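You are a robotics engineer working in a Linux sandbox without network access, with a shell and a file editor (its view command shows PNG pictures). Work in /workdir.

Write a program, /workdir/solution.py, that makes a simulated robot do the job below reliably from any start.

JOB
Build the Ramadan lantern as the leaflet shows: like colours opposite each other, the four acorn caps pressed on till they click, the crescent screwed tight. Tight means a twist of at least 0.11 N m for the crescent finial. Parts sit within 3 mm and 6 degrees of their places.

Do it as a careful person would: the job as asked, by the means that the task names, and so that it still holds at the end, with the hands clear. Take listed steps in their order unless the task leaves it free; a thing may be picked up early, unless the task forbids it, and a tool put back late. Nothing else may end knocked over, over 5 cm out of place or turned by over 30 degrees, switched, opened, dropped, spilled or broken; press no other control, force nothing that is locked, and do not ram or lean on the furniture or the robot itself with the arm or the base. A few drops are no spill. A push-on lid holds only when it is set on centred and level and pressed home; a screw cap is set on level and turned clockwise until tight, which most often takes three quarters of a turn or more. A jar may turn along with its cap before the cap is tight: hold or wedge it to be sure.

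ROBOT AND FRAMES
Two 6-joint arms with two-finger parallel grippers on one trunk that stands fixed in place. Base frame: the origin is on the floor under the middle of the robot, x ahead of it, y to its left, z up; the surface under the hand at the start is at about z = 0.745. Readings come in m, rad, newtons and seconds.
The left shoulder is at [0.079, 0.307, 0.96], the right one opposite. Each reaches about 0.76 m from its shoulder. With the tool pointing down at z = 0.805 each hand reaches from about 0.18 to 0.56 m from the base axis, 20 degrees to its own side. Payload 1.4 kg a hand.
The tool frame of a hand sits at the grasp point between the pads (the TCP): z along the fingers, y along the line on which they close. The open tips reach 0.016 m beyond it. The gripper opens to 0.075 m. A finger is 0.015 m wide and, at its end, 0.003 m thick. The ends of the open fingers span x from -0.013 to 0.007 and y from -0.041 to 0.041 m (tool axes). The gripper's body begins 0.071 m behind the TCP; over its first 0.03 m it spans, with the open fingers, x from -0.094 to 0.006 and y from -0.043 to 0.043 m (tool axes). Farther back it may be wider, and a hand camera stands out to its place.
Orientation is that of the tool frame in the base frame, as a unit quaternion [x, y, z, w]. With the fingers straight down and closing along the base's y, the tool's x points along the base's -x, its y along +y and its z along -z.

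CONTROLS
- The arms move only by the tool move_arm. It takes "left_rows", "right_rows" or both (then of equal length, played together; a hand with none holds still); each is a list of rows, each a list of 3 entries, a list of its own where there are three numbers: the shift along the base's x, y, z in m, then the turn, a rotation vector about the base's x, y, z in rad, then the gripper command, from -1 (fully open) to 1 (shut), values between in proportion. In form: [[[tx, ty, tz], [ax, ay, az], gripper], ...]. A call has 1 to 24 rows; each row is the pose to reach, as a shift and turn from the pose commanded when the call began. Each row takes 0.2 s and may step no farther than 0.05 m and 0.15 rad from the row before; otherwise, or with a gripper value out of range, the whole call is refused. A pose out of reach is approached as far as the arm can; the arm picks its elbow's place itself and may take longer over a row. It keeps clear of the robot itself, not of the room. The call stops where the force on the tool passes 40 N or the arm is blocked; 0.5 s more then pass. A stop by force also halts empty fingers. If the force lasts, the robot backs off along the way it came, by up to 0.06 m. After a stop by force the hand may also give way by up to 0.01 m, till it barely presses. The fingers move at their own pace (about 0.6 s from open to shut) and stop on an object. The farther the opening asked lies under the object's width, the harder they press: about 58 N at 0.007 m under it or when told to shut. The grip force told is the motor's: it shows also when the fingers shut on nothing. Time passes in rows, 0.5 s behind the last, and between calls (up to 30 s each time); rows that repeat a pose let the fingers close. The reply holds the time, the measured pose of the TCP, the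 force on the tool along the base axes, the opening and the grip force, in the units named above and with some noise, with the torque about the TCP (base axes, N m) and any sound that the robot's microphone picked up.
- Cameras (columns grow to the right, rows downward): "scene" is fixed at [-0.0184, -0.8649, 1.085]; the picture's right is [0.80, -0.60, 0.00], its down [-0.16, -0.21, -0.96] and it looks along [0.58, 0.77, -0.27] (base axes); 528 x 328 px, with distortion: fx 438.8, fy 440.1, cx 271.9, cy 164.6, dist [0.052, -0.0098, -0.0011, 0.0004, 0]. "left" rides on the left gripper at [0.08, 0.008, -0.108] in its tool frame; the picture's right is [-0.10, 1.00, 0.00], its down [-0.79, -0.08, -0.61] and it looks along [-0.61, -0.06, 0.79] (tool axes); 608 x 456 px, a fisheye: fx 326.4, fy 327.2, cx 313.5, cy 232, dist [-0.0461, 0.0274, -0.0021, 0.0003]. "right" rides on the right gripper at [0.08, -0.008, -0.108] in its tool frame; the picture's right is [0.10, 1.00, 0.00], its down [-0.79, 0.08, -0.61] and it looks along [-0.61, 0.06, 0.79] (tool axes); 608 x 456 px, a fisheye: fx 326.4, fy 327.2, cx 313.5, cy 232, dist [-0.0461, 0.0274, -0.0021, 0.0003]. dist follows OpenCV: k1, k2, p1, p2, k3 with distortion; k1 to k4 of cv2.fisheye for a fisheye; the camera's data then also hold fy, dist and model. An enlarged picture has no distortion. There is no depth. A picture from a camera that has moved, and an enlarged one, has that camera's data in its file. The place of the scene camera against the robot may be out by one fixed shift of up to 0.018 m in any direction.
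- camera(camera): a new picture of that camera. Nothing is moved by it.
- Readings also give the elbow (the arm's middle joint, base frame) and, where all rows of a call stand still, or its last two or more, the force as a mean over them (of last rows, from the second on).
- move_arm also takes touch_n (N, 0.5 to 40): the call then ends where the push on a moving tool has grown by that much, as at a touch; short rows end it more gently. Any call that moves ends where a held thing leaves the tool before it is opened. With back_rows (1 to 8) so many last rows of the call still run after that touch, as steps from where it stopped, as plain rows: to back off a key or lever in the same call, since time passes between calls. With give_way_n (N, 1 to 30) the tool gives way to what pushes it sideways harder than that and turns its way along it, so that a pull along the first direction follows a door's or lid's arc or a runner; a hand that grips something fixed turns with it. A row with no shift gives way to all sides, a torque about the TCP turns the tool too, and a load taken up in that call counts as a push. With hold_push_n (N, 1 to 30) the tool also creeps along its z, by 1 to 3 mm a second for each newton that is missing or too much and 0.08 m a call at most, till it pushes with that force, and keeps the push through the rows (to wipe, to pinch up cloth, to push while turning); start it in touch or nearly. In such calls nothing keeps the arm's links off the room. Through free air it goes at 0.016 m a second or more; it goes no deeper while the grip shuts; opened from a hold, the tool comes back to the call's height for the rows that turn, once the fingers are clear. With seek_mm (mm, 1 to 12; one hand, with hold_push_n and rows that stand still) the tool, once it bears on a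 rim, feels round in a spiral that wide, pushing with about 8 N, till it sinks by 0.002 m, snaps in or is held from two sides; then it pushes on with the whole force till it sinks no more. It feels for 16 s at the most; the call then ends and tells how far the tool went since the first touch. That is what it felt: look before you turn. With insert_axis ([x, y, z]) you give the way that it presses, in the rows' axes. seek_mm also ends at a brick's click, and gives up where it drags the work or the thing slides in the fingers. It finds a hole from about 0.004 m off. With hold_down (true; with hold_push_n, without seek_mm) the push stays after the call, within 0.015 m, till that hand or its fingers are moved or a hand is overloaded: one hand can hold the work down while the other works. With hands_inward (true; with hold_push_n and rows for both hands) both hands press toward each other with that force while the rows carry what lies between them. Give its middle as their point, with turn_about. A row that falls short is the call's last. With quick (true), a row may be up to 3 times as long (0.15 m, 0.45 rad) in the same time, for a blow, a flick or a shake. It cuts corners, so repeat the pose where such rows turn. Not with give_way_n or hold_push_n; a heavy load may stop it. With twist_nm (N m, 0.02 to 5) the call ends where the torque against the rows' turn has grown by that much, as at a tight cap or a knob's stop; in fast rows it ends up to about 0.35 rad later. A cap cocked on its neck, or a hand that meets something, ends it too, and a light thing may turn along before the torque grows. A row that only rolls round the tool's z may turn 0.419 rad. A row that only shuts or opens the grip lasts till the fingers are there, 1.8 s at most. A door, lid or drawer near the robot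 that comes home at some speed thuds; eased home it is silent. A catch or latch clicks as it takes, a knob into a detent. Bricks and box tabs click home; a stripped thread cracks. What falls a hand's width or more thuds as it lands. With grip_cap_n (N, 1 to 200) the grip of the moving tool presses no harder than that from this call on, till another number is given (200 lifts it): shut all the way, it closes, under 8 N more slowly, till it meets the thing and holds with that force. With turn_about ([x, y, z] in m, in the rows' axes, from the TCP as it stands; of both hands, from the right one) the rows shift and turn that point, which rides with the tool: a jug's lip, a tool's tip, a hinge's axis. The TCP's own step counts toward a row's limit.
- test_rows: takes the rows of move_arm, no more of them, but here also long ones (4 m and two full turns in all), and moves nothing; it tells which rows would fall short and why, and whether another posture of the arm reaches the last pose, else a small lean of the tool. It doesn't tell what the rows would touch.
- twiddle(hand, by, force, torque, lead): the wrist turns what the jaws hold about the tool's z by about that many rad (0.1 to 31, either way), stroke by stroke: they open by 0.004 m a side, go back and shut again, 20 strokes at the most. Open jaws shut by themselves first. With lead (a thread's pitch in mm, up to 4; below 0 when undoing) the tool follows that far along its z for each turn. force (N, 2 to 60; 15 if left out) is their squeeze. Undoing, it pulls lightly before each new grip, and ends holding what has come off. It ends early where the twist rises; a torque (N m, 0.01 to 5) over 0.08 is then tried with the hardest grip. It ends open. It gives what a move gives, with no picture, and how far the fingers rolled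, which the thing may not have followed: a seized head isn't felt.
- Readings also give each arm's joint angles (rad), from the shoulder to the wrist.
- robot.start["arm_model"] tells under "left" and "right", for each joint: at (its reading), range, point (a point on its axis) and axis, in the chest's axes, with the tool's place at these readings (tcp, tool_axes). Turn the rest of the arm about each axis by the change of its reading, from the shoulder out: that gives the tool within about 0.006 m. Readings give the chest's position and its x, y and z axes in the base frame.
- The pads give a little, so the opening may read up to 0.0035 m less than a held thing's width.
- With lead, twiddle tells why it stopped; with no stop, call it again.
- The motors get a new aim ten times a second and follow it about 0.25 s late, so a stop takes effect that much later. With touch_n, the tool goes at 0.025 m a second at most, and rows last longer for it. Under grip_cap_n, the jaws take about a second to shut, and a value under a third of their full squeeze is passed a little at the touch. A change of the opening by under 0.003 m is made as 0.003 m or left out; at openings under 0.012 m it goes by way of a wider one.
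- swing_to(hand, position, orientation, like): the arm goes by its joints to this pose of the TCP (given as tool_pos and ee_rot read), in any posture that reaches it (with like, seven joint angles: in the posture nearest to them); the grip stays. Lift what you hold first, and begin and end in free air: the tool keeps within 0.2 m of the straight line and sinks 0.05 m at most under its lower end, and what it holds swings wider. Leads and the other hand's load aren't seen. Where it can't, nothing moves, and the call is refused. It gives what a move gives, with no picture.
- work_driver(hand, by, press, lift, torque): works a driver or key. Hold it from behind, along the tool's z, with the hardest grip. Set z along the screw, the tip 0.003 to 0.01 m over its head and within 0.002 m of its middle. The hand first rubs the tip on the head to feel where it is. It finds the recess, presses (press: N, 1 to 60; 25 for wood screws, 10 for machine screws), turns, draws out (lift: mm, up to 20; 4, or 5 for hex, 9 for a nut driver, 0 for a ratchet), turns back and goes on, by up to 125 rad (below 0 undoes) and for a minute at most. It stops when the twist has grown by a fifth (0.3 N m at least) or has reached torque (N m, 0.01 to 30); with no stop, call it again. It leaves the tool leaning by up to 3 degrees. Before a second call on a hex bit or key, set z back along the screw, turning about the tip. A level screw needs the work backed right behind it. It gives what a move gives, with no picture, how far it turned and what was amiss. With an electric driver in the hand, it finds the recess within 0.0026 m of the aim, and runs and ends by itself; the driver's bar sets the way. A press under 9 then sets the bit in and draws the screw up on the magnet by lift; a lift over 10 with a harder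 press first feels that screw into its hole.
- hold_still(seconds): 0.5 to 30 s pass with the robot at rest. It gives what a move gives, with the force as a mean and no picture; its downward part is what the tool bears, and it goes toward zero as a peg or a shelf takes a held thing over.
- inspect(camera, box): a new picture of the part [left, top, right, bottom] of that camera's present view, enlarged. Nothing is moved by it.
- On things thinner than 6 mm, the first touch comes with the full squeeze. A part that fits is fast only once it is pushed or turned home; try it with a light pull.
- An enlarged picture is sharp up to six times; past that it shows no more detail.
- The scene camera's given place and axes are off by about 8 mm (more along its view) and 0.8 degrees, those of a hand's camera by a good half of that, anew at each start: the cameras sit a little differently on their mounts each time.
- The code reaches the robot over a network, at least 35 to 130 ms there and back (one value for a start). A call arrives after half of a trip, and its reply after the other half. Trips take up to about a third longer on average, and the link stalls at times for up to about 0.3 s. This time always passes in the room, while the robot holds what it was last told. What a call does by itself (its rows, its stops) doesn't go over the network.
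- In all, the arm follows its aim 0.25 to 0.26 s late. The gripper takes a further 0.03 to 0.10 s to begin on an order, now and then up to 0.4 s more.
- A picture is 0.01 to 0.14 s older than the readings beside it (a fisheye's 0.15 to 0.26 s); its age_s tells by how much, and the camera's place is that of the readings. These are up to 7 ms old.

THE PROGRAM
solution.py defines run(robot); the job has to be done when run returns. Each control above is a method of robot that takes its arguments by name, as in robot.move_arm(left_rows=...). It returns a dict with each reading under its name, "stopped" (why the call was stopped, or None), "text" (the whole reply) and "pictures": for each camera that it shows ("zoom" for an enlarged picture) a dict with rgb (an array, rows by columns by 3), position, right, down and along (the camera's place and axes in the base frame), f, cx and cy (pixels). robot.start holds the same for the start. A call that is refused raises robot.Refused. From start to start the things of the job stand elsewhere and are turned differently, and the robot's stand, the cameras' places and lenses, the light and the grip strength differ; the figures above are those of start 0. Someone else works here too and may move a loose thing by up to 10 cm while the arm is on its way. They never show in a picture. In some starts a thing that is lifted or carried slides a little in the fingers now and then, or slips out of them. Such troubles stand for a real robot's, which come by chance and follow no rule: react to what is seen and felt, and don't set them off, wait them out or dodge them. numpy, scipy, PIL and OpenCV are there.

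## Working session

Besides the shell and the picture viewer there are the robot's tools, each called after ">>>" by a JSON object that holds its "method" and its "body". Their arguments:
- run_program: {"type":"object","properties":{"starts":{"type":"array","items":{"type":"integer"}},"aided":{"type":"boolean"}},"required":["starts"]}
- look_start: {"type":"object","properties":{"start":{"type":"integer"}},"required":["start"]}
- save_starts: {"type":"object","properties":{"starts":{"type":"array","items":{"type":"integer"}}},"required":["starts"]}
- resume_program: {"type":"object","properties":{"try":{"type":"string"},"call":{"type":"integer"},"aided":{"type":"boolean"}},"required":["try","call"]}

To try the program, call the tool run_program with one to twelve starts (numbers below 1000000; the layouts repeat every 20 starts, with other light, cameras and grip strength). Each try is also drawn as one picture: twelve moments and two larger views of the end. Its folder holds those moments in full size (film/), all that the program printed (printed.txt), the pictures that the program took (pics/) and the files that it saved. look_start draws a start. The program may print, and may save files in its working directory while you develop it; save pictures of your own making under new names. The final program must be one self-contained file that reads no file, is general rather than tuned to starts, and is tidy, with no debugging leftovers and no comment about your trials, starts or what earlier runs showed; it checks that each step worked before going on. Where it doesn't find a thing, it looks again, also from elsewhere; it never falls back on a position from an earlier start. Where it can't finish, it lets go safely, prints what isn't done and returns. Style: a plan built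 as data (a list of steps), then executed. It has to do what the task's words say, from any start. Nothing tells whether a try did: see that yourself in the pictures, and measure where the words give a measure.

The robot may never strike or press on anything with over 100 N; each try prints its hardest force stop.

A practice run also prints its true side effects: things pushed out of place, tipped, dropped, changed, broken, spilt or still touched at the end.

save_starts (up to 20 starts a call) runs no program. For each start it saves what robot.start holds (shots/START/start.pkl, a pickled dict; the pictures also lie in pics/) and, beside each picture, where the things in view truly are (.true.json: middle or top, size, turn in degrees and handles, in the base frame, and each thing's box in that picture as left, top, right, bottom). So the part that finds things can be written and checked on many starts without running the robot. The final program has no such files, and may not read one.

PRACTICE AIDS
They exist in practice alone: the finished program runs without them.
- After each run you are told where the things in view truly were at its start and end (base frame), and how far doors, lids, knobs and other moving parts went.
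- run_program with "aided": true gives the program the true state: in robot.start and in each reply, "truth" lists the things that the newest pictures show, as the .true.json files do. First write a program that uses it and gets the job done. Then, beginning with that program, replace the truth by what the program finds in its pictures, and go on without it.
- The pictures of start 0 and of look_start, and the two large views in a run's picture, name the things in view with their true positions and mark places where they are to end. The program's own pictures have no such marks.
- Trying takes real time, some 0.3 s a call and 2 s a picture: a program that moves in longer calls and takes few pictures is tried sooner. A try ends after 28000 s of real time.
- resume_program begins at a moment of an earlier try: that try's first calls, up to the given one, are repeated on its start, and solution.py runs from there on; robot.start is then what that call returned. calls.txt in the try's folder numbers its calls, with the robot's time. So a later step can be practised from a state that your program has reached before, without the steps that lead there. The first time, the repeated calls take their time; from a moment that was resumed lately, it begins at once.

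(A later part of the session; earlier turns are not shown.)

```bash
cd /workdir; cat src/00_head.py src/10_kin.py src/20_shapes.py
```

```text
"""Builds the Ramadan lantern with both arms, guided by the hand cameras.

The job is the list PLAN at the end of this file. Poses are 4 x 4 matrices in metres; the sizes of
the parts and of the gripper are written in millimetres. A part's frame has its origin in the middle
of its underside and z upward, as the part sits in the finished lantern.
"""
import itertools
from dataclasses import dataclass, field, replace
from functools import cached_property

import cv2
import numpy as np
from scipy import ndimage
from scipy.spatial import ConvexHull, cKDTree
from scipy.spatial.transform import Rotation

MM = 1e-3
DEG = np.pi / 180
TABLE_Z = 0.745
X, Y, Z = range(3)


class Trouble(Exception):
    """A step did not come out as it should."""


# ---------------------------------------------------------------------------- geometry

def unit(vectors):
    vectors = np.asarray(vectors, float)
    return vectors / (np.linalg.norm(vectors, axis=-1, keepdims=True) + 1e-12)


def shift(x=0.0, y=0.0, z=0.0):
    """Pose(s) that only translate."""
    offset = np.stack(np.broadcast_arrays(x, y, z), -1)
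    pose = np.tile(np.eye(4), offset.shape[:-1] + (1, 1))
    pose[..., :3, 3] = offset
    return pose


def turn(axis, angle):
    """Pose(s) that only rotate, about a coordinate axis."""
    angle = np.asarray(angle, float)
    i, j = (axis + 1) % 3, (axis + 2) % 3
    pose = np.tile(np.eye(4), angle.shape + (1, 1))
    pose[..., i, i] = pose[..., j, j] = np.cos(angle)
    pose[..., j, i] = np.sin(angle)
    pose[..., i, j] = -np.sin(angle)
    return pose


def inverse(pose):
    return np.linalg.inv(pose)


def apply(pose, points):
    return points @ pose[:3, :3].T + pose[:3, 3]


def nudged(pose, change):
    """The pose shifted by change[:3] and turned about its own origin by change[3:], in outer axes."""
    result = pose.copy()
    result[:3, 3] += change[:3]
    result[:3, :3] = Rotation.from_rotvec(change[3:]).as_matrix() @ pose[:3, :3]
    return result


def difference(pose, origin):
    """The change(s) that nudge origin into pose."""
    spin = pose[..., :3, :3] @ np.swapaxes(origin[..., :3, :3], -1, -2)
    return np.concatenate([pose[..., :3, 3] - origin[..., :3, 3], Rotation.from_matrix(spin).as_rotvec()], -1)


def between(start, end, count):
    """Evenly spaced poses on the straight way from start (left out) to end."""
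    change = difference(end, start)
    return np.array([nudged(start, change * i / count) for i in range(1, count + 1)])


def tool_frame(heading, tilt=0.0, lean=0.0):
    """Tool orientation(s): fingers down, tilted toward the heading; the camera is on the side opposite to it."""
    return turn(Z, heading) @ turn(X, lean) @ turn(Y, np.pi - np.asarray(tilt))


def yaw_of(pose):
    return np.arctan2(pose[1, 0], pose[0, 0])


def wrapped(angle, period=2 * np.pi):
    return (angle + period / 2) % period - period / 2
# ---------------------------------------------------------------------------- kinematics

SHOULDER_X, SHOULDER_Y, SHOULDER_Z = 0.06, 0.3, 0.96
JOINT_AXES = (Z, Y, Y, Y, X, Z)
LINKS = ((0.02, 0, 0), (0, 0, 0.264), (-0.06, 0, 0.245), (0, 0, 0.074), (0, 0, 0), (0.044, 0, 0.1663))
JOINT_LOW = np.array([-1.9, -1.536, 0.035, -1.536, -1.536, -2.06])
JOINT_HIGH = np.array([1.9, 2.06, 3.05, 1.536, 1.536, 2.06])
JOINT_MIDDLE = np.array([0.0, 0.5, 1.5, 1.0, 0.0, 0.0])
JOINT_STIFFNESS = np.array([120.0, 80.0, 80.0, 10.0, 6.0, 12.0])
LINK_MASSES = ((1, 1.25, (0, 0, 0.132)), (2, 0.9, (-0.05, 0, 0.125)), (3, 0.45, (0, 0, 0.055)),
               (4, 0.35, (0, 0, 0.005)), (5, 0.46, (0.012, 0, 0.099)))


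def joint_frames(joints):
    """The frames behind each of the six joints, and the tool's, relative to the shoulder."""
    frames, pose = [], np.eye(4)
    for index, (axis, link) in enumerate(zip(JOINT_AXES, LINKS)):
        frames.append(pose @ turn(axis, joints[..., index]))
        pose = frames[-1] @ shift(*link)
    return frames + [pose]


def solve_joints(tool):
    """Joint angles for tool pose(s) relative to the shoulder; NaN where the arm is too short."""
    wrist = (tool @ shift(*-np.array(LINKS[5])))[..., :3, 3]
    swing = np.arctan2(wrist[..., 1], wrist[..., 0])
    local = turn(Z, -swing) @ tool
    pitch = np.arctan2(local[..., 0, 2], local[..., 2, 2]) % (2 * np.pi)
    out = np.hypot(wrist[..., 0], wrist[..., 1]) - LINKS[0][0] - LINKS[3][2] * np.sin(pitch)
    up = wrist[..., 2] - LINKS[3][2] * np.cos(pitch)
    upper, fore = LINKS[1][2], np.linalg.norm(LINKS[2])
    cosine = (out ** 2 + up ** 2 - upper ** 2 - fore ** 2) / (2 * upper * fore)
    bend = np.arccos(np.where(np.abs(cosine) < 1, cosine, np.nan))
    lift = np.arctan2(out, up) - np.arctan2(fore * np.sin(bend), upper + fore * np.cos(bend))
    elbow = bend - np.arctan2(LINKS[2][0], LINKS[2][2])
    return np.stack([swing, lift, elbow, pitch - lift - elbow, -np.arcsin(local[..., 1, 2].clip(-1, 1)),
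                     np.arctan2(local[..., 1, 0], local[..., 1, 1])], -1)


def joint_room(joints):
    """How far (rad) postures are from a joint limit or a stretched elbow; negative if out of reach."""
    room = np.minimum(joints - JOINT_LOW, JOINT_HIGH - joints).min(-1)
    return np.nan_to_num(np.minimum(room, 0.5 * (joints[..., 2] - 0.55)), nan=-1.0)


def gravity_torques(joints):
    frames = joint_frames(joints)
    torques = np.zeros(joints.shape)
    for link, mass, centre in LINK_MASSES:
        place = (frames[link] @ shift(*centre))[..., :3, 3]
        for j in range(link + 1):
            lever, axis = place - frames[j][..., :3, 3], frames[j][..., :3, JOINT_AXES[j]]
            torques[..., j] += 9.81 * mass * (axis[..., 0] * lever[..., 1] - axis[..., 1] * lever[..., 0])
    return torques


class ArmModel:
    """Where the tool and its camera truly are, given the motors' readings.

    The rows of `errors` are the joints' zero offsets, gain errors, play and sag under torque, the
    misplacement of the arm's stand and that of the camera on the hand.
    """
    USUAL = 1e-3 * np.array([[0, 0, 0, 0, 0, 0], [0, -5.7, -5.3, -3.6, 3.8, -0.3], [3.0, 2.4, 3.3, 1.0, 4.9, 2.8],
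                             [0, 1.0, 0.7, 4.0, -2.2, 0], [0, 0, 0, 0, 0, 0], [0, 0, 0, 0, 0, 0]])
    SPREAD = 1e-3 * np.array([[35, 35, 35, 35, 35, 35], [1.5, 2.5, 3, 2, 2, 0.7], [0.5, 2, 2, 1, 0.8, 0.7],
                              [0.5, 0.8, 0.8, 2.4, 1.8, 1.7], [25, 25, 2.5, 8, 6, 40], [3.6, 3.6, 4.2, 5.5, 5.5, 5.5]])
    PLAY_TORQUE = 0.17

    def __init__(self, shoulder, nominal_mount, errors=USUAL):
        self.shoulder, self.nominal_mount, self.errors = shoulder, nominal_mount, errors
        self.stand = nudged(shoulder, errors[4])
        self.mount = nudged(nominal_mount, errors[5])

    def with_errors(self, errors):
        return ArmModel(self.shoulder, self.nominal_mount, errors)

    def joint_errors(self, joints, strain=0.0):
        offset, gain, play, sag = self.errors[:4]
        torque = gravity_torques(joints) + JOINT_STIFFNESS * strain
        return offset + gain * (joints - JOINT_MIDDLE) - play * np.tanh(torque / self.PLAY_TORQUE) - sag * torque

    def tool(self, joints, strain=0.0):
        """The true tool pose; strain is the commanded joint angles less the measured ones."""
        return self.stand @ joint_frames(joints + self.joint_errors(joints, strain))[-1]

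    def joints(self, tool):
        """The readings at which the tool truly has the given pose(s)."""
        true = solve_joints(inverse(self.stand) @ tool)
        return true - self.joint_errors(true - self.errors[0])

    def room(self, tool):
        """Roughly how much room the joints have at the given pose(s) of the tool."""
        return joint_room(solve_joints(inverse(self.stand) @ tool) - self.errors[0])
# ---------------------------------------------------------------------------- shapes

class Shape:
    """A rigid thing as the cameras see it (creases and round outlines) and as it takes up room (convex blocks)."""

    def __init__(self, spacing=2.0):
        self.spacing = spacing
        self.creases = np.zeros((0, 12))   # point, direction, the normals of the two faces
        self.rounds = np.zeros((0, 6))     # centre of a circle about z, radius, the surface normal (outward, up)
        self.blocks = []                   # the face planes and the corners of each block

    def crease(self, start, end, normal, other):
        start, end = np.array(start, float), np.array(end, float)
        count = max(1, round(np.linalg.norm(end - start) / self.spacing))
        points = start + np.outer((np.arange(count) + 0.5) / count, end - start)
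        rest = np.tile(np.r_[unit(end - start), unit(normal), unit(other)], (count, 1))
        self.creases = np.vstack([self.creases, np.c_[points * MM, rest]])
        return self

    def outline(self, polygon, z, up=1):
        """A closed line drawn on a level face."""
        for a, b in zip(polygon, np.roll(polygon, -1, 0)):
            self.crease([*a, z], [*b, z], [0, 0, up], [0, 0, up])
        return self

    def circle(self, radius, z, up=1, centre=(0, 0), rim=False):
        """A circle on a level face; a rim is also seen from the side."""
        count = max(12, int(2 * np.pi * radius / self.spacing))
        angle = np.arange(count) * 2 * np.pi / count
        out = np.c_[np.cos(angle), np.sin(angle), 0 * angle]
        face = np.tile([0.0, 0.0, up], (count, 1))
        rows = np.c_[(radius * out + [*centre, z]) * MM, np.cross([0, 0, 1], out), out if rim else face, face]
        self.creases = np.vstack([self.creases, rows])
        return self

    def block(self, points):
        points = np.array(points, float) * MM
        hull = ConvexHull(points)
        self.blocks.append((np.unique(hull.equations.round(7), axis=0), points[hull.vertices]))
        return self

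    def slab(self, polygon, low, high):
        return self.block([[*point, z] for point in polygon for z in (low, high)])

    def prism(self, polygon, low, high, convex=True):
        """An upright prism over a polygon that runs counterclockwise."""
        polygon = np.array(polygon, float)
        following = np.roll(polygon, -1, 0)
        sides = unit([[dy, -dx, 0] for dx, dy in following - polygon])
        for i, (a, b) in enumerate(zip(polygon, following)):
            self.crease([*a, high], [*b, high], sides[i], [0, 0, 1])
            self.crease([*a, low], [*b, low], sides[i], [0, 0, -1])
            if sides[i] @ sides[i - 1] < 0.85:
                self.crease([*a, low], [*a, high], sides[i], sides[i - 1])
        return self.slab(polygon, low, high) if convex else self

    def turned(self, profile, centre=(0, 0)):
        """A convex body of revolution; the profile lists (radius, z) from the bottom up."""
        profile = np.array(profile, float)
        for a, b in zip(profile, profile[1:]):
            count = max(1, round(np.linalg.norm(b - a) / self.spacing))
            along = unit(b - a)
            for radius, z in a + np.outer((np.arange(count) + 0.5) / count, b - a):
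                row = [centre[0] * MM, centre[1] * MM, z * MM, radius * MM, along[1], -along[0]]
                self.rounds = np.vstack([self.rounds, row])
        return self.block([[*point, z] for radius, z in profile for point in ring(radius, 12) + centre])

    def add(self, other, pose=np.eye(4)):
        """Takes in another shape; its round parts have to stay upright."""
        creases = other.creases.reshape(-1, 4, 3) @ pose[:3, :3].T
        creases[:, 0] += pose[:3, 3]
        self.creases = np.vstack([self.creases, creases.reshape(-1, 12)])
        self.rounds = np.vstack([self.rounds, np.c_[apply(pose, other.rounds[:, :3]), other.rounds[:, 3:]]])
        self.blocks += [(planes @ inverse(pose), apply(pose, corners)) for planes, corners in other.blocks]
        return self

    @property
    def corners(self):
        return np.vstack([corners for _, corners in self.blocks])

    def distance(self, points):
        """A lower bound of each point's distance from the shape; negative inside."""
        return np.min([(points @ planes[:, :3].T + planes[:, 3]).max(-1) for planes, _ in self.blocks], axis=0)

    def hides(self, points, eye):
        """Which of the points the shape hides from the eye."""
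        hidden = np.zeros(len(points), bool)
        for planes, _ in self.blocks:
            height = points @ planes[:, :3].T + planes[:, 3] + 0.3 * MM
            climb = (eye - points) @ planes[:, :3].T
            crossing = -height / np.where(climb == 0, 1e-12, climb)
            hidden |= np.where(climb < 0, crossing, 0).max(1).clip(0) < np.where(climb >= 0, crossing, 1).min(1).clip(max=1)
        return hidden

    def edges(self, eye):
        """What an eye sees of the edges: rows of point, direction, outward normal and whether on the outline."""
        rows = self.creases
        view = eye - rows[:, :3]
        first, second = (view * rows[:, 6:9]).sum(1), (view * rows[:, 9:12]).sum(1)
        found = [np.c_[rows[:, :6], rows[:, 6:9] + rows[:, 9:12], first * second < 0][(first > 0) | (second > 0)]]
        rows = self.rounds
        view = eye - rows[:, :3]
        cosine = (rows[:, 3] * rows[:, 4] - view[:, 2] * rows[:, 5]) / (np.hypot(*view[:, :2].T) * rows[:, 4] + 1e-12)
        grazed = np.abs(cosine) < 0.97
        rows, view, cosine = rows[grazed], view[grazed], cosine[grazed]
        for side in (1, -1):
            angle = np.arctan2(view[:, 1], view[:, 0]) + side * np.arccos(cosine)
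            out = np.c_[np.cos(angle), np.sin(angle), 0 * angle]
            points, normals = rows[:, :3] + rows[:, 3:4] * out, rows[:, 4:5] * out + rows[:, 5:6] * [0, 0, 1]
            found.append(np.c_[points, unit(np.cross(normals, eye - points)), normals, np.ones(len(rows))])
        found = np.vstack(found)
        return found[~self.hides(found[:, :3], eye)]

    @cached_property
    def skin(self):
        """Points spread over the surface, a few millimetres apart."""
        low, high = self.corners.min(0), self.corners.max(0)
        step = max(2.5 * MM, (high - low).max() / 35)
        axes = [np.linspace(a, b, int((b - a) / step) + 2) for a, b in zip(low, high)]
        grid = np.stack(np.meshgrid(*axes), -1).reshape(-1, 3)
        found = [self.corners, self.creases[:, :3]]
        for planes, _ in self.blocks:
            heights = grid @ planes[:, :3].T + planes[:, 3]
            near = np.abs(heights.max(1)) < 0.6 * step
            points = grid[near] - heights[near].max(1)[:, None] * planes[heights[near].argmax(1), :3]
            found.append(points[(points @ planes[:, :3].T + planes[:, 3]).max(1) < 0.1 * MM])
        points = np.vstack(found)
        return points[np.unique((points / (2.5 * MM)).round(), axis=0, return_index=True)[1]]


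def square(half, centre=(0, 0)):
    return half * np.array([[1, 1], [-1, 1], [-1, -1], [1, -1]]) + centre


def rectangle(x0, x1, y0, y1):
    return np.array([[x1, y1], [x0, y1], [x0, y0], [x1, y0]], float)


def ring(radius, count):
    angle = np.arange(count) * 2 * np.pi / count
    return radius * np.c_[np.cos(angle), np.sin(angle)]


def quarter_turns(points):
    """The plane points and their copies a quarter, a half and three quarters of a turn on."""
    return [np.array(points, float) @ turn(Z, k * np.pi / 2)[:2, :2].T for k in range(4)]


ROD_OFFSET = 40.0
ROD_TIP = 119.0
BASE_TOP = 17.0


def base_shape():
    shape = Shape(2.5).prism(square(61.4), 4, 11).prism(square(56), 11, BASE_TOP).circle(20.5, BASE_TOP)
    for centre in square(ROD_OFFSET):
        shape.outline(square(8.25, centre), BASE_TOP)
        shape.turned([(2.4, BASE_TOP), (2.4, 115), (0.7, ROD_TIP)], centre).circle(0.7, ROD_TIP, centre=centre, rim=True)
    return shape


def holder_shape():
    shape = Shape().turned([(19.95, 0.8), (19.95, 18)]).slab(ring(19, 12), 0, 1)
    return shape.circle(19.95, 18, rim=True).circle(19.95, 0.8, -1, rim=True).circle(16.3, 18)


def candle_shape():
    shape = Shape().turned([(15, 3), (15, 46)]).turned([(2, 46), (4.6, 53), (0.4, 62.5)]).slab(ring(14.5, 12), 0, 3)
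    return shape.circle(14.9, 46, rim=True).circle(15, 3, -1, rim=True)


def pillar_shape(half=7.8, groove=2.0, core=5.1):
    section = np.vstack(quarter_turns([(half, -groove), (core, -groove), (core, groove), (half, groove), (half, half)]))
    shape = Shape(2.5).prism(section, 0, 95, convex=False).slab(square(core), 0, 95)
    for post in quarter_turns(rectangle(groove, half, groove, half)):
        shape.slab(post, 0, 95)
    shape.spacing = 0.8
    return shape.outline(section, 95).circle(2.7, 95).circle(2.7, 0, -1)


def pane_shape(half=34.2, height=88.4, cut=1.8):
    face = [(half, cut), (half, height - cut), (half - cut, height), (cut - half, height),
            (-half, height - cut), (-half, cut), (cut - half, 0), (half - cut, 0)]
    star = ring(1, 16) * np.tile([21.3, 12.8], 8)[:, None] + (0, height / 2)
    flat = Shape(2.5).prism(face, -1.5, 1.5).outline(star, 1.6).outline(star, -1.6, -1)
    return Shape().add(flat, turn(X, np.pi / 2))


def top_shape(half=53.8, thick=3.0, collar=27.9, mouth=25.4):
    shape = Shape(2.5).prism(square(half), 0, thick, convex=False).prism(square(collar), thick, 16, convex=False)
    shape.outline(square(mouth), 16)
    for side in quarter_turns(rectangle(mouth, half, -half, half)):
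        shape.slab(side, 0, thick)
    for wall in quarter_turns(rectangle(mouth, collar, -collar, collar)):
        shape.slab(wall, 0, 16)
    shape.spacing = 1.0
    for centre in square(ROD_OFFSET):
        shape.circle(3, thick, centre=centre).circle(3, 0, -1, centre)
    return shape


def cap_shape():
    shape = Shape(0.7).turned([(7.05, 0), (7.42, 4), (7.45, 8), (7.3, 11.5), (6.6, 14.5), (5.05, 16.6), (3.7, 18), (0.3, 20)])
    return shape.circle(7.05, 0, -1, rim=True).circle(3.7, 0, -1)


def dome_shape():
    shape = Shape().prism(square(24.75), 0.5, 9).prism(square(29), 9, 11)
    shape.turned([(19.5, 11), (23.4, 15.5), (26.2, 21.5), (26.2, 27.5), (24.6, 33.5), (22.1, 39.5), (18.4, 45.5), (9.6, 54.5)])
    shape.turned([(9.6, 54.5), (7.5, 59), (7.5, 65.4)]).slab(square(24), 0, 1)
    shape.spacing = 0.8
    return shape.circle(7.5, 65.4, rim=True).turned([(2.5, 65.4), (2.5, 72.3), (1.8, 73.2)]).circle(1.8, 73.2, rim=True)


def crescent_shape(middle=32.0, outer=15.0, bite=36.5, inner=11.5, thick=2.5):
    shape = Shape(1.2).turned([(8.45, 0), (8.45, 10.5), (3.05, 18.4)])
    shape.circle(8.45, 0, -1, rim=True).circle(8.45, 10.5, rim=True).circle(3.9, 0, -1)
    apart = bite - middle
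    rise = (outer ** 2 - inner ** 2 + apart ** 2) / (2 * apart)
    horn = np.sqrt(outer ** 2 - rise ** 2)
    back, hollow = [np.c_[radius * np.sin(angles), centre - radius * np.cos(angles)] for radius, centre, angles in (
        (outer, middle, np.linspace(-1, 1, 25) * np.arctan2(horn, -rise)),
        (inner, bite, np.linspace(-1, 1, 25) * np.arctan2(horn, apart - rise)))]
    moon = Shape(1.2).prism(np.vstack([back, hollow[-2:0:-1]]), -thick, thick, convex=False)
    for i in range(0, 24, 3):
        moon.slab(np.vstack([back[i:i + 4], hollow[[i, i + 3]]]), -thick, thick)
    return shape.add(moon, turn(X, np.pi / 2))


def tray_shape(half_x, half_y):
    """The rim of a tray."""
    shape = Shape()
    for sign in (1, -1):
        shape.slab(sign * rectangle(half_x - 9, half_x, -half_y, half_y), 0, 11)
        shape.slab(sign * rectangle(-half_x, half_x, half_y - 9, half_y), 0, 11)
    return shape


def leaflet_shape(half=210.0, height=297.0, lean=28.0):
    """The leaflet leans back from its lower edge, which runs along y."""
    return Shape(8).add(Shape(8).prism(rectangle(0, 3, -half, half), 0, height), turn(Y, lean * DEG))


RACK = Shape().slab(rectangle(-26, 26, 2, 14), 0, 16).slab(rectangle(-26, 26, -14, -2), 0, 16)
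LEAFLET_PROP = Shape().block([(x, y, z) for x, z in ((-8, 0), (190, 0), (135, 270)) for y in (-220, 220)])


FULL_GAP = 75 * MM
FINGER_SECTIONS = ((16, -6, 3), (-2, -22, 6), (-24, -42, 11), (-42, -62, 19), (-54, -94, 22), (-63, -94, 22))


def finger_shape(side):
    """One finger with its pad at y = 0, from the sections (z, far edge in x, thickness)."""
    shape = Shape()
    for low, high in ((0, 3), (2, 4), (3, 6)):
        shape.block([(x, side * y, z) for z, far, thick in FINGER_SECTIONS[low:high] for x in (6, far) for y in (0, thick)])
    return shape


def palm_shape():
    """The finger rail, the motor, the wrist and the camera on its bracket."""
    shape = Shape().slab(rectangle(-94, 6, -43, 43), -88, -63).slab(ring(33, 12) + (-44, 0), -200, -88)
    shape.slab(rectangle(-20, 75, -25, 25), -135, -108)
    return shape.slab(rectangle(60, 112, -30, 30), -145, -93)


FINGERS = {side: finger_shape(side) for side in (1, -1)}
PALM = palm_shape()


def fingers_shape(gap):
    shape = Shape()
    for side, finger in FINGERS.items():
        shape.add(finger, shift(y=side * gap / 2))
    return shape


def gripper_shape(gap, camera=True):
    shape = fingers_shape(gap).add(PALM)
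    if not camera:
        del shape.blocks[-2:]
    return shape
```

```bash
cd /workdir; cat src/30_vision.py src/40_arm.py src/50_calib.py
```

```text
# ---------------------------------------------------------------------------- pictures

WOOD, GREY, BRASS, RED, GREEN, PALE, UNSEEN = range(7)
USUAL_WOOD = np.array([4.42, 0.38, 0.47])


def camera_pose(shot):
    pose = shift(*shot["position"])
    pose[:3, :3] = Rotation.from_matrix(np.array([shot["right"], shot["down"], shot["along"]]).T).as_matrix()
    return pose


class Picture:
    """One picture of a hand camera, with the state of its arm."""

    def __init__(self, shot, model, joints, strain, gap, wood=USUAL_WOOD):
        self.shot, self.joints, self.strain, self.wood = shot, joints, strain, wood
        self.rgb = np.asarray(shot["rgb"])
        self.gripper = gripper_shape(gap, camera=False)
        self.place(model)

    def place(self, model):
        self.tool = model.tool(self.joints, self.strain)
        self.camera = self.tool @ model.mount

    @cached_property
    def features(self):
        """Log brightness, redness and yellowness, which the strength of the light leaves alone."""
        logs = np.log(cv2.GaussianBlur(self.rgb.astype(np.float32), (0, 0), 0.8) + 12)
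        return np.dstack([logs.mean(2), 1.5 * (logs[..., 0] - logs[..., 1]), 1.5 * (logs[..., 1] - logs[..., 2])])

    def measure_wood(self):
        woodlike = (np.abs(self.features - USUAL_WOOD) < (0.8, 0.22, 0.27)).all(2)
        if woodlike.sum() > 10000:
            self.wood = np.median(self.features[woodlike], axis=0)
        return self.wood

    @cached_property
    def materials(self):
        """Labels each pixel by its colour, which is judged against that of the table's wood."""
        light, red, yellow = np.moveaxis(self.features - self.wood, 2, 0)
        hue, warmth = red - yellow, red + yellow
        tests = {RED: hue > 0.24, GREEN: (hue < -0.25) & (red < -0.45), BRASS: (hue < -0.25) & (yellow > -0.1),
                 UNSEEN: (light < -0.75) | (warmth > 0.35), PALE: (red < -0.17) & (light + 0.8 * warmth > -0.22),
                 GREY: warmth < -0.45}
        return np.select(list(tests.values()), list(tests), WOOD).astype(np.uint8)

    def project(self, points):
        """Pixels of world points; far outside the picture for points that are not in front of the lens."""
        local = apply(inverse(self.camera), points)
        across, depth = local[..., :2], local[..., 2]
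        if self.shot.get("model") == "fisheye":
            radius = np.linalg.norm(across, axis=-1) + 1e-12
            angle = np.arctan2(radius, depth).clip(max=1.5)
            scale = angle * np.polyval([*self.shot["dist"][3::-1], 1], angle ** 2) / radius
        else:
            scale = 1 / np.maximum(depth, 1e-4)
        focal = self.shot["f"], self.shot.get("fy", self.shot["f"])
        return across * scale[..., None] * focal + (self.shot["cx"], self.shot["cy"])

    def contains(self, pixels, margin=3):
        return ((pixels > margin) & (pixels < np.array(self.rgb.shape[1::-1]) - 1 - margin)).all(-1)

    def edges(self, shape, pose, others=()):
        """The shape's visible edge points: in the world, in pixels, their outward normals there, and outline flags."""
        eye = self.camera[:3, 3]
        rows = shape.edges(apply(inverse(pose), eye))
        points = apply(pose, rows[:, :3])
        pixels = self.project(points)
        seen = self.contains(pixels)
        for other, place in [(self.gripper, self.tool), *others]:
            local = inverse(place)
            seen[seen] = ~other.hides(apply(local, points[seen]), apply(local, eye))
        rows, points, pixels = rows[seen], points[seen], pixels[seen]
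        along, outward = [self.project(points + 1e-4 * rows[:, i:i + 3] @ pose[:3, :3].T) - pixels for i in (3, 6)]
        normals = unit(along[:, ::-1] * [1, -1])
        normals *= np.where((normals * outward).sum(1) < 0, -1, 1)[:, None]
        return points, pixels, normals, rows[:, 9] > 0

    def slopes(self, points, normals, pivot):
        """How far each edge point moves along its normal (pixels) as the thing is nudged about the pivot."""
        pixels = self.project(points)
        by_shift = np.stack([((self.project(points + 1e-5 * axis) - pixels) * normals).sum(1) for axis in np.eye(3)], 1) / 1e-5
        return np.c_[by_shift, np.cross(points - pivot, by_shift)]

    def contrasts(self, pixels, normals, reach):
        """The steps of the features along each normal, from -reach to reach pixels."""
        line = pixels[:, None] + np.arange(-reach - 1, reach + 2)[:, None] * normals[:, None]
        total = 0
        for aside in range(-2, 3):
            grid = (line + aside * normals[:, None, ::-1] * [1, -1]).astype(np.float32)
            total = total + cv2.remap(self.features, grid, None, cv2.INTER_LINEAR, borderMode=cv2.BORDER_REPLICATE)
        return (total[:, 2:] - total[:, :-2]) / 10

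    def plausible(self, pixels, normals, reach, outline, colour):
        """How well the colours on either side suit an edge of the thing, from -reach to reach pixels."""
        line = (pixels[:, None] + np.arange(-reach - 4, reach + 5)[:, None] * normals[:, None]).astype(np.float32)
        share = ndimage.uniform_filter1d(cv2.remap((self.materials == colour).astype(np.float32), line, None, cv2.INTER_LINEAR), 5)
        inside, outside = share[:, :-8], share[:, 8:]
        return np.where(outline[:, None], (0.35 + 0.65 * inside) * (1 - 0.35 * outside), 0.35 + 0.325 * (inside + outside))


@dataclass
class Fit:
    """A shape's pose as fitted to a picture; quality is about the share of its edges that were found."""
    pose: np.ndarray
    quality: float = 0.0
    covariance: np.ndarray = field(default_factory=lambda: np.eye(6))
    count: int = 0
    surprise: float = 0.0

    def merit(self):
        return self.quality - 0.002 * self.surprise ** 2


def spread(across, up, tip, yaw):
    """The square root of a pose's covariance, from millimetres and degrees."""
    return np.diag([across * MM, across * MM, up * MM, tip * DEG, tip * DEG, yaw * DEG])


def spread_about(frame, pose, millimetres, degrees):
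    """The same for a pose that may be off by shifts along, and turns about, the axes of another frame."""
    axes, lever = frame[:3, :3], pose[:3, 3] - frame[:3, 3]
    root = np.block([[axes, np.cross(axes.T, lever).T], [np.zeros((3, 3)), axes]])
    return root * np.r_[np.array(millimetres) * MM, np.array(degrees) * DEG]


def edge_peaks(contrasts):
    """Places and weights of the candidate edges along each search line."""
    strength = np.linalg.norm(contrasts, axis=2)
    before, middle, after = strength[:, :-2], strength[:, 1:-1], strength[:, 2:]
    peak = np.where((middle > before) & (middle >= after), middle, 0)
    reach = peak.shape[1] // 2
    places = np.arange(-reach, reach + 1) + (peak > 0) * 0.5 * (before - after) / np.minimum(before - 2 * middle + after, -1e-9)
    return places, peak ** 2 / (peak ** 2 + 0.03 ** 2) * peak / (peak.max(1, keepdims=True) + 1e-9)


def search_edges(weights, slopes, offset, scale, random):
    """The change of pose, in units of its spread, that lays most of the edges on edges of the picture."""
    reach = weights.shape[1] // 2
    guesses = np.vstack([np.zeros(6), random.normal(size=(3000, 6)) * scale])
    blur = max(1.5, scale * np.sqrt((slopes ** 2).sum(1).mean()) / 4)
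    keep = random.permutation(len(slopes))[:400]
    weights, slopes = weights[keep], slopes[keep]
    while True:
        table = ndimage.gaussian_filter1d(ndimage.maximum_filter1d(weights, int(blur) | 1, axis=1), blur / 2, axis=1)
        table -= table.mean(1, keepdims=True)
        table[:, [0, -1]] = 0
        columns = (np.rint(guesses @ slopes.T) + reach).clip(0, 2 * reach).astype(int)
        scores = table[np.arange(len(table)), columns].mean(1) - 0.002 * ((guesses + offset) ** 2).sum(1)
        best = guesses[np.argsort(-scores)[:60]]
        if blur <= 1.5:
            return best[0]
        blur = max(1.5, 0.7 * blur)
        root = np.linalg.cholesky(np.linalg.inv(1.5 * slopes.T @ slopes / len(slopes) / blur ** 2 + np.eye(6) / (0.4 * scale) ** 2))
        guesses = np.vstack([best, np.repeat(best, 25, 0) + random.normal(size=(1500, 6)) @ root.T])


def fit_once(picture, shape, pose, guess, root, others, colour, scales, random):
    """Searches from one starting pose, over so many spreads in each round."""
    for scale in scales:
        points, pixels, normals, outline = picture.edges(shape, pose, others)
        if len(points) < 12:
            return Fit(guess, covariance=root @ root.T)
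        raw = picture.slopes(points, normals, pose[:3, 3])
        slopes = raw @ root
        offset = np.linalg.solve(root, difference(pose, guess))
        reach = int(np.clip(3 * scale * np.sqrt((slopes ** 2).sum(1).mean()), 6, 90))
        places, weights = edge_peaks(picture.contrasts(pixels, normals, reach + 1))
        change = np.zeros(6)
        if scale:
            suited = 1 if colour is None else picture.plausible(pixels, normals, reach, outline, colour)
            change = search_edges(weights * suited, slopes, offset, scale, random)
        for width in (3, 2.5, 2, 2, 1.5, 1.5) if scale else (2, 1.5, 1.5, 1.2, 1.2):
            misses = places - (slopes @ change)[:, None]
            votes = weights * np.exp(-0.5 * (misses / width) ** 2)
            support = votes.sum(1)
            trust = support / (support + 0.15) / 4
            miss = (votes * misses).sum(1) / (support + 1e-9)
            normal = (slopes.T * trust) @ slopes + np.eye(6)
            change = change + np.linalg.solve(normal, slopes.T @ (trust * miss) - change - offset)
        pose = nudged(pose, root @ change)
    return Fit(pose, support.mean(), root @ np.linalg.inv(normal) @ root.T, len(points), np.linalg.norm(change + offset))


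def fit_shape(picture, shape, guess, root, others=(), colour=None, tries=3):
    """Fits the shape's edges to the picture; root is the square root of the guess's covariance."""
    random = np.random.default_rng(0)
    starts = [guess] + [nudged(guess, root @ random.normal(size=6) * 0.7) for _ in range(tries - 1)]
    best = max((fit_once(picture, shape, start, guess, root, others, colour, (1, 0.25, 0, 0), random) for start in starts),
               key=Fit.merit)
    again = [fit_once(picture, shape, best.pose, guess, root, others, None, (scale, 0, 0), random) for scale in (0.5, 0.2)]
    return max([best] + again, key=Fit.merit)
# ---------------------------------------------------------------------------- arms

FRICTION_BAND = np.array([6, 17, -12, 10, 11, 9]) * 1e-3
ROWS_PER_CALL = 24


class Arm:
    """One arm with its camera. It is commanded by joint angles and steered by true poses of the tool."""

    def __init__(self, robot, name):
        self.robot, self.name = robot, name
        self.side = 1 if name == "right" else -1
        self.shoulder = shift(SHOULDER_X, -self.side * SHOULDER_Y, SHOULDER_Z)
        self.note(robot.start)
        self.lens = robot.start["pictures"][name]
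        self.model = ArmModel(self.shoulder, inverse(self.nominal(self.joints)) @ camera_pose(self.lens))
        self.command = self.joints
        self.gap = FULL_GAP
        self.bias = np.zeros(6)
        self.command_known = False
        self.wood = USUAL_WOOD
        self.heard = ""

    def nominal(self, joints):
        """The tool pose as the robot itself reckons it."""
        return self.shoulder @ joint_frames(joints)[-1]

    def note(self, reply):
        """Keeps a reply's readings; the tool's position makes the rounded joint angles finer."""
        q = reply[f"{self.name}_joint angles"]
        joints = np.array([self.side * q[0], q[1], q[3], q[4], self.side * (q[5] - np.pi / 2), self.side * q[6]])
        places = self.nominal(joints + np.vstack([np.zeros(6), 1e-5 * np.eye(6)]))[:, :3, 3]
        slopes = (places[1:] - places[0]).T / 1e-5
        miss = reply[f"{self.name}_tool_pos"] - places[0]
        self.joints = joints + slopes.T @ np.linalg.solve(slopes @ slopes.T + 0.1 * np.eye(3), miss)
        self.width = reply[f"{self.name}_grip_width"]
        self.reply = reply

    @property
    def tool(self):
        return self.model.tool(self.joints, self.command - self.joints)

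    @property
    def aim(self):
        """The pose at which the tool is meant to be."""
        return self.model.tool(self.command + self.bias)

    def take_command(self):
        """Makes the robot's commanded pose a known one, at the arm's present posture. Needs free air."""
        pose = self.nominal(self.joints)
        try:
            reply = self.robot.swing_to(hand=self.name, position=pose[:3, 3].tolist(),
                                        orientation=Rotation.from_matrix(pose[:3, :3]).as_quat().tolist())
        except self.robot.Refused:
            return
        self.command, self.command_known, self.bias = self.joints, not reply["stopped"], np.zeros(6)
        self.note(reply)

    def play(self, commands, **options):
        """Sends joint commands, one a row. Returns why the robot stopped, or None."""
        grip = float(np.clip(1 - 2 * self.gap / FULL_GAP, -1, 1))
        for first in range(0, len(commands), ROWS_PER_CALL):
            batch = np.array(commands[first:first + ROWS_PER_CALL])
            changes = difference(self.nominal(batch), self.nominal(self.command))
            rows = [[change[:3].tolist(), change[3:].tolist(), grip] for change in changes]
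            self.note(self.robot.move_arm(**{f"{self.name}_rows": rows}, **options))
            self.heard += self.reply["text"]
            short = "out of reach" in self.reply["text"]
            stop = self.reply["stopped"] or ("it fell short" if short and np.abs(batch[-1] - self.joints).max() > 0.04 else None)
            self.command_known &= not (stop or short)
            self.command = self.joints if stop else batch[-1]
            if stop:
                return stop
        return None

    def paced(self, postures, speed=1.0):
        """Commands along the postures, as far apart as a row allows, easing in and out."""
        corners = np.vstack([self.command, postures])
        fine = np.vstack([corners[:1]] + [np.linspace(a, b, 13)[1:] for a, b in zip(corners, corners[1:])])
        poses = self.nominal(fine)
        steps = difference(poses[1:], poses[:-1])
        effort = np.maximum(np.linalg.norm(steps[:, :3], axis=1) / 0.044, np.linalg.norm(steps[:, 3:], axis=1) / 0.13)
        done = np.r_[0, np.cumsum(effort / speed + 1e-9)]
        shares = np.r_[0.5, np.ones(max(0, int(np.ceil(done[-1] - 1.2)))), 0.5, 0.2]
        marks = np.cumsum(shares) / shares.sum() * done[-1]
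        return np.stack([np.interp(marks, done, fine[:, j]) for j in range(6)], 1)

    def travel(self, postures, speed=1.0):
        """A brisk move through free air."""
        stop = self.play(self.paced(np.atleast_2d(postures) - self.bias, speed))
        if stop:
            raise Trouble(f"the {self.name} arm was stopped: {stop}")

    def shake_through(self, poses, rest=0, strain=0.0):
        """Follows the poses, a row each, and stays on the last for some rows more.

        The commands swing to and fro across the joints' friction, so that no joint sticks short of its goal.
        """
        commands = self.model.joints(np.concatenate([poses, np.repeat(poses[-1:], rest + 1, 0)])) - self.bias
        if joint_room(commands).min() < -0.01:
            raise Trouble(f"a pose is out of the {self.name} arm's reach")
        swing = np.r_[np.full(len(poses), 1.15), np.linspace(1.15, 0.5, rest), 0]
        swing *= (-1) ** np.arange(len(swing))[::-1]
        stop = self.play(commands + strain + swing[:, None] * FRICTION_BAND)
        if stop:
            raise Trouble(f"the {self.name} arm was stopped: {stop}")

    def glide(self, goal, step=5 * MM, rest=6):
        """An exact move on a straight line."""
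        change = difference(goal, self.aim)
        count = int(max(np.linalg.norm(change[:3]) / step, np.linalg.norm(change[3:]) / min(0.08, 8 * step))) + 1
        self.shake_through(between(self.aim, goal, count), rest)

    def settle(self, goal, within=0.8 * MM, step=8 * MM):
        """Brings the tool to a pose in free air, and learns how far the joints rest from their commands."""
        for _ in range(4):
            self.glide(goal, step, rest=8)
            error = difference(self.tool, goal)
            lag = self.joints - self.command - self.bias
            self.bias = self.bias + np.where(np.abs(lag) > 0.004, 0.8, 0.35) * lag
            if np.linalg.norm(error[:3]) < within:
                return

    def strain_for(self, force):
        """By how much the commands have to pass the joints for the tool to push with that force."""
        places = self.nominal(self.joints + np.vstack([np.zeros(6), 1e-5 * np.eye(6)]))[:, :3, 3]
        return (places[1:] - places[0]) / 1e-5 @ force / JOINT_STIFFNESS

    def relax(self):
        """Takes the push off the tool, where it stands."""
        self.bias = np.zeros(6)
        self.play(self.paced([self.joints], 0.3))

    def set_gap(self, gap, rows=1):
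        self.gap = float(np.clip(gap, 0, FULL_GAP))
        self.play([self.command] * rows)

    def look(self, points=None):
        """A picture; given world points, an enlarged one of the part of the view that holds them."""
        if points is None:
            shot = self.robot.camera(camera=self.name)["pictures"][self.name]
        else:
            pixels = Picture(self.lens, self.model, self.joints, 0.0, self.gap).project(points)
            size = np.array(self.lens["rgb"].shape[1::-1])
            low, high = pixels.min(0).clip(0, size), pixels.max(0).clip(0, size)
            half = np.clip((high - low).max() / 2, 60, 200)
            centre = ((low + high) / 2).clip(half, size - half)
            box = np.r_[centre - half, centre + half].astype(int).tolist()
            shot = self.robot.inspect(camera=self.name, box=box)["pictures"]["zoom"]
        joints = solve_joints(inverse(self.shoulder) @ camera_pose(shot) @ inverse(self.model.nominal_mount))
        picture = Picture(shot, self.model, joints, self.command - joints, self.width, self.wood)
        if points is None:
            self.wood = picture.measure_wood()
        return picture

    def viewpoint(self, target, distance, heading, tilt, lean=0.0, above=10 * DEG):
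        """Tool pose(s) that show the target at that distance and that angle above the middle of the picture."""
        frame = tool_frame(heading, tilt, lean)
        sight = self.model.mount @ turn(X, above) @ shift(z=distance)
        return shift(*target) @ frame @ shift(*-np.moveaxis(sight[..., :3, 3], -1, 0))

    def bearing(self, point):
        """The direction from the shoulder to a point."""
        return np.arctan2(point[1] - self.shoulder[1, 3], point[0] - self.shoulder[0, 3])
# ---------------------------------------------------------------------------- calibration

VIEW_NOISE = spread(0.25, 0.25, 0.08, 0.08) ** 2


class Calibration:
    """Works out an arm's errors from many sightings of the lantern's base, which stands still and level."""

    def __init__(self, arm, base):
        self.arm, self.base = arm, base
        self.values = np.zeros(36)
        self.covariance = np.eye(36)
        self.sightings = []

    def model(self, values):
        return self.arm.model.with_errors(ArmModel.USUAL + ArmModel.SPREAD * values.reshape(6, 6))

    def misses(self, joints, strains, seen):
        """How far from its place the model puts the base in each view, and how that changes with the errors."""
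        rows = []
        for values in self.values + np.vstack([np.zeros(36), 1e-3 * np.eye(36)]):
            model = self.model(values)
            rows.append(difference(model.tool(joints, strains) @ model.mount @ seen, self.base))
        return rows[0], np.stack([(row - rows[0]) / 1e-3 for row in rows[1:]], -1)

    def doubts(self, joints):
        """Covariances of the base's pose as it will appear from these postures."""
        seen = inverse(self.arm.model.tool(joints) @ self.arm.model.mount) @ self.base
        slopes = self.misses(joints, 0.0, seen)[1]
        return slopes @ self.covariance @ np.swapaxes(slopes, 1, 2) + VIEW_NOISE

    def add(self, picture, fit):
        """Takes in one more sighting and returns how many of all agree with the new model."""
        weight = np.linalg.cholesky(np.linalg.inv(4 * fit.covariance + VIEW_NOISE)).T
        self.sightings.append((picture.joints, picture.strain, inverse(picture.camera) @ fit.pose, weight))
        joints, strains, seen, weights = map(np.array, zip(*self.sightings))
        for attempt in range(4):
            misses, slopes = self.misses(joints, strains, seen)
            misses, slopes = (weights @ misses[..., None])[..., 0], weights @ slopes
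            squares = (misses ** 2).sum(1)
            trust = np.sqrt(1 / (1 + (attempt > 0) * squares / 30))
            misses, slopes = (misses * trust[:, None]).ravel(), (slopes * trust[:, None, None]).reshape(-1, 36)
            self.covariance = np.linalg.inv(slopes.T @ slopes + np.eye(36))
            self.values = self.values - self.covariance @ (slopes.T @ misses + self.values)
        self.arm.model = self.model(self.values)
        return int((squares < 30).sum())
```

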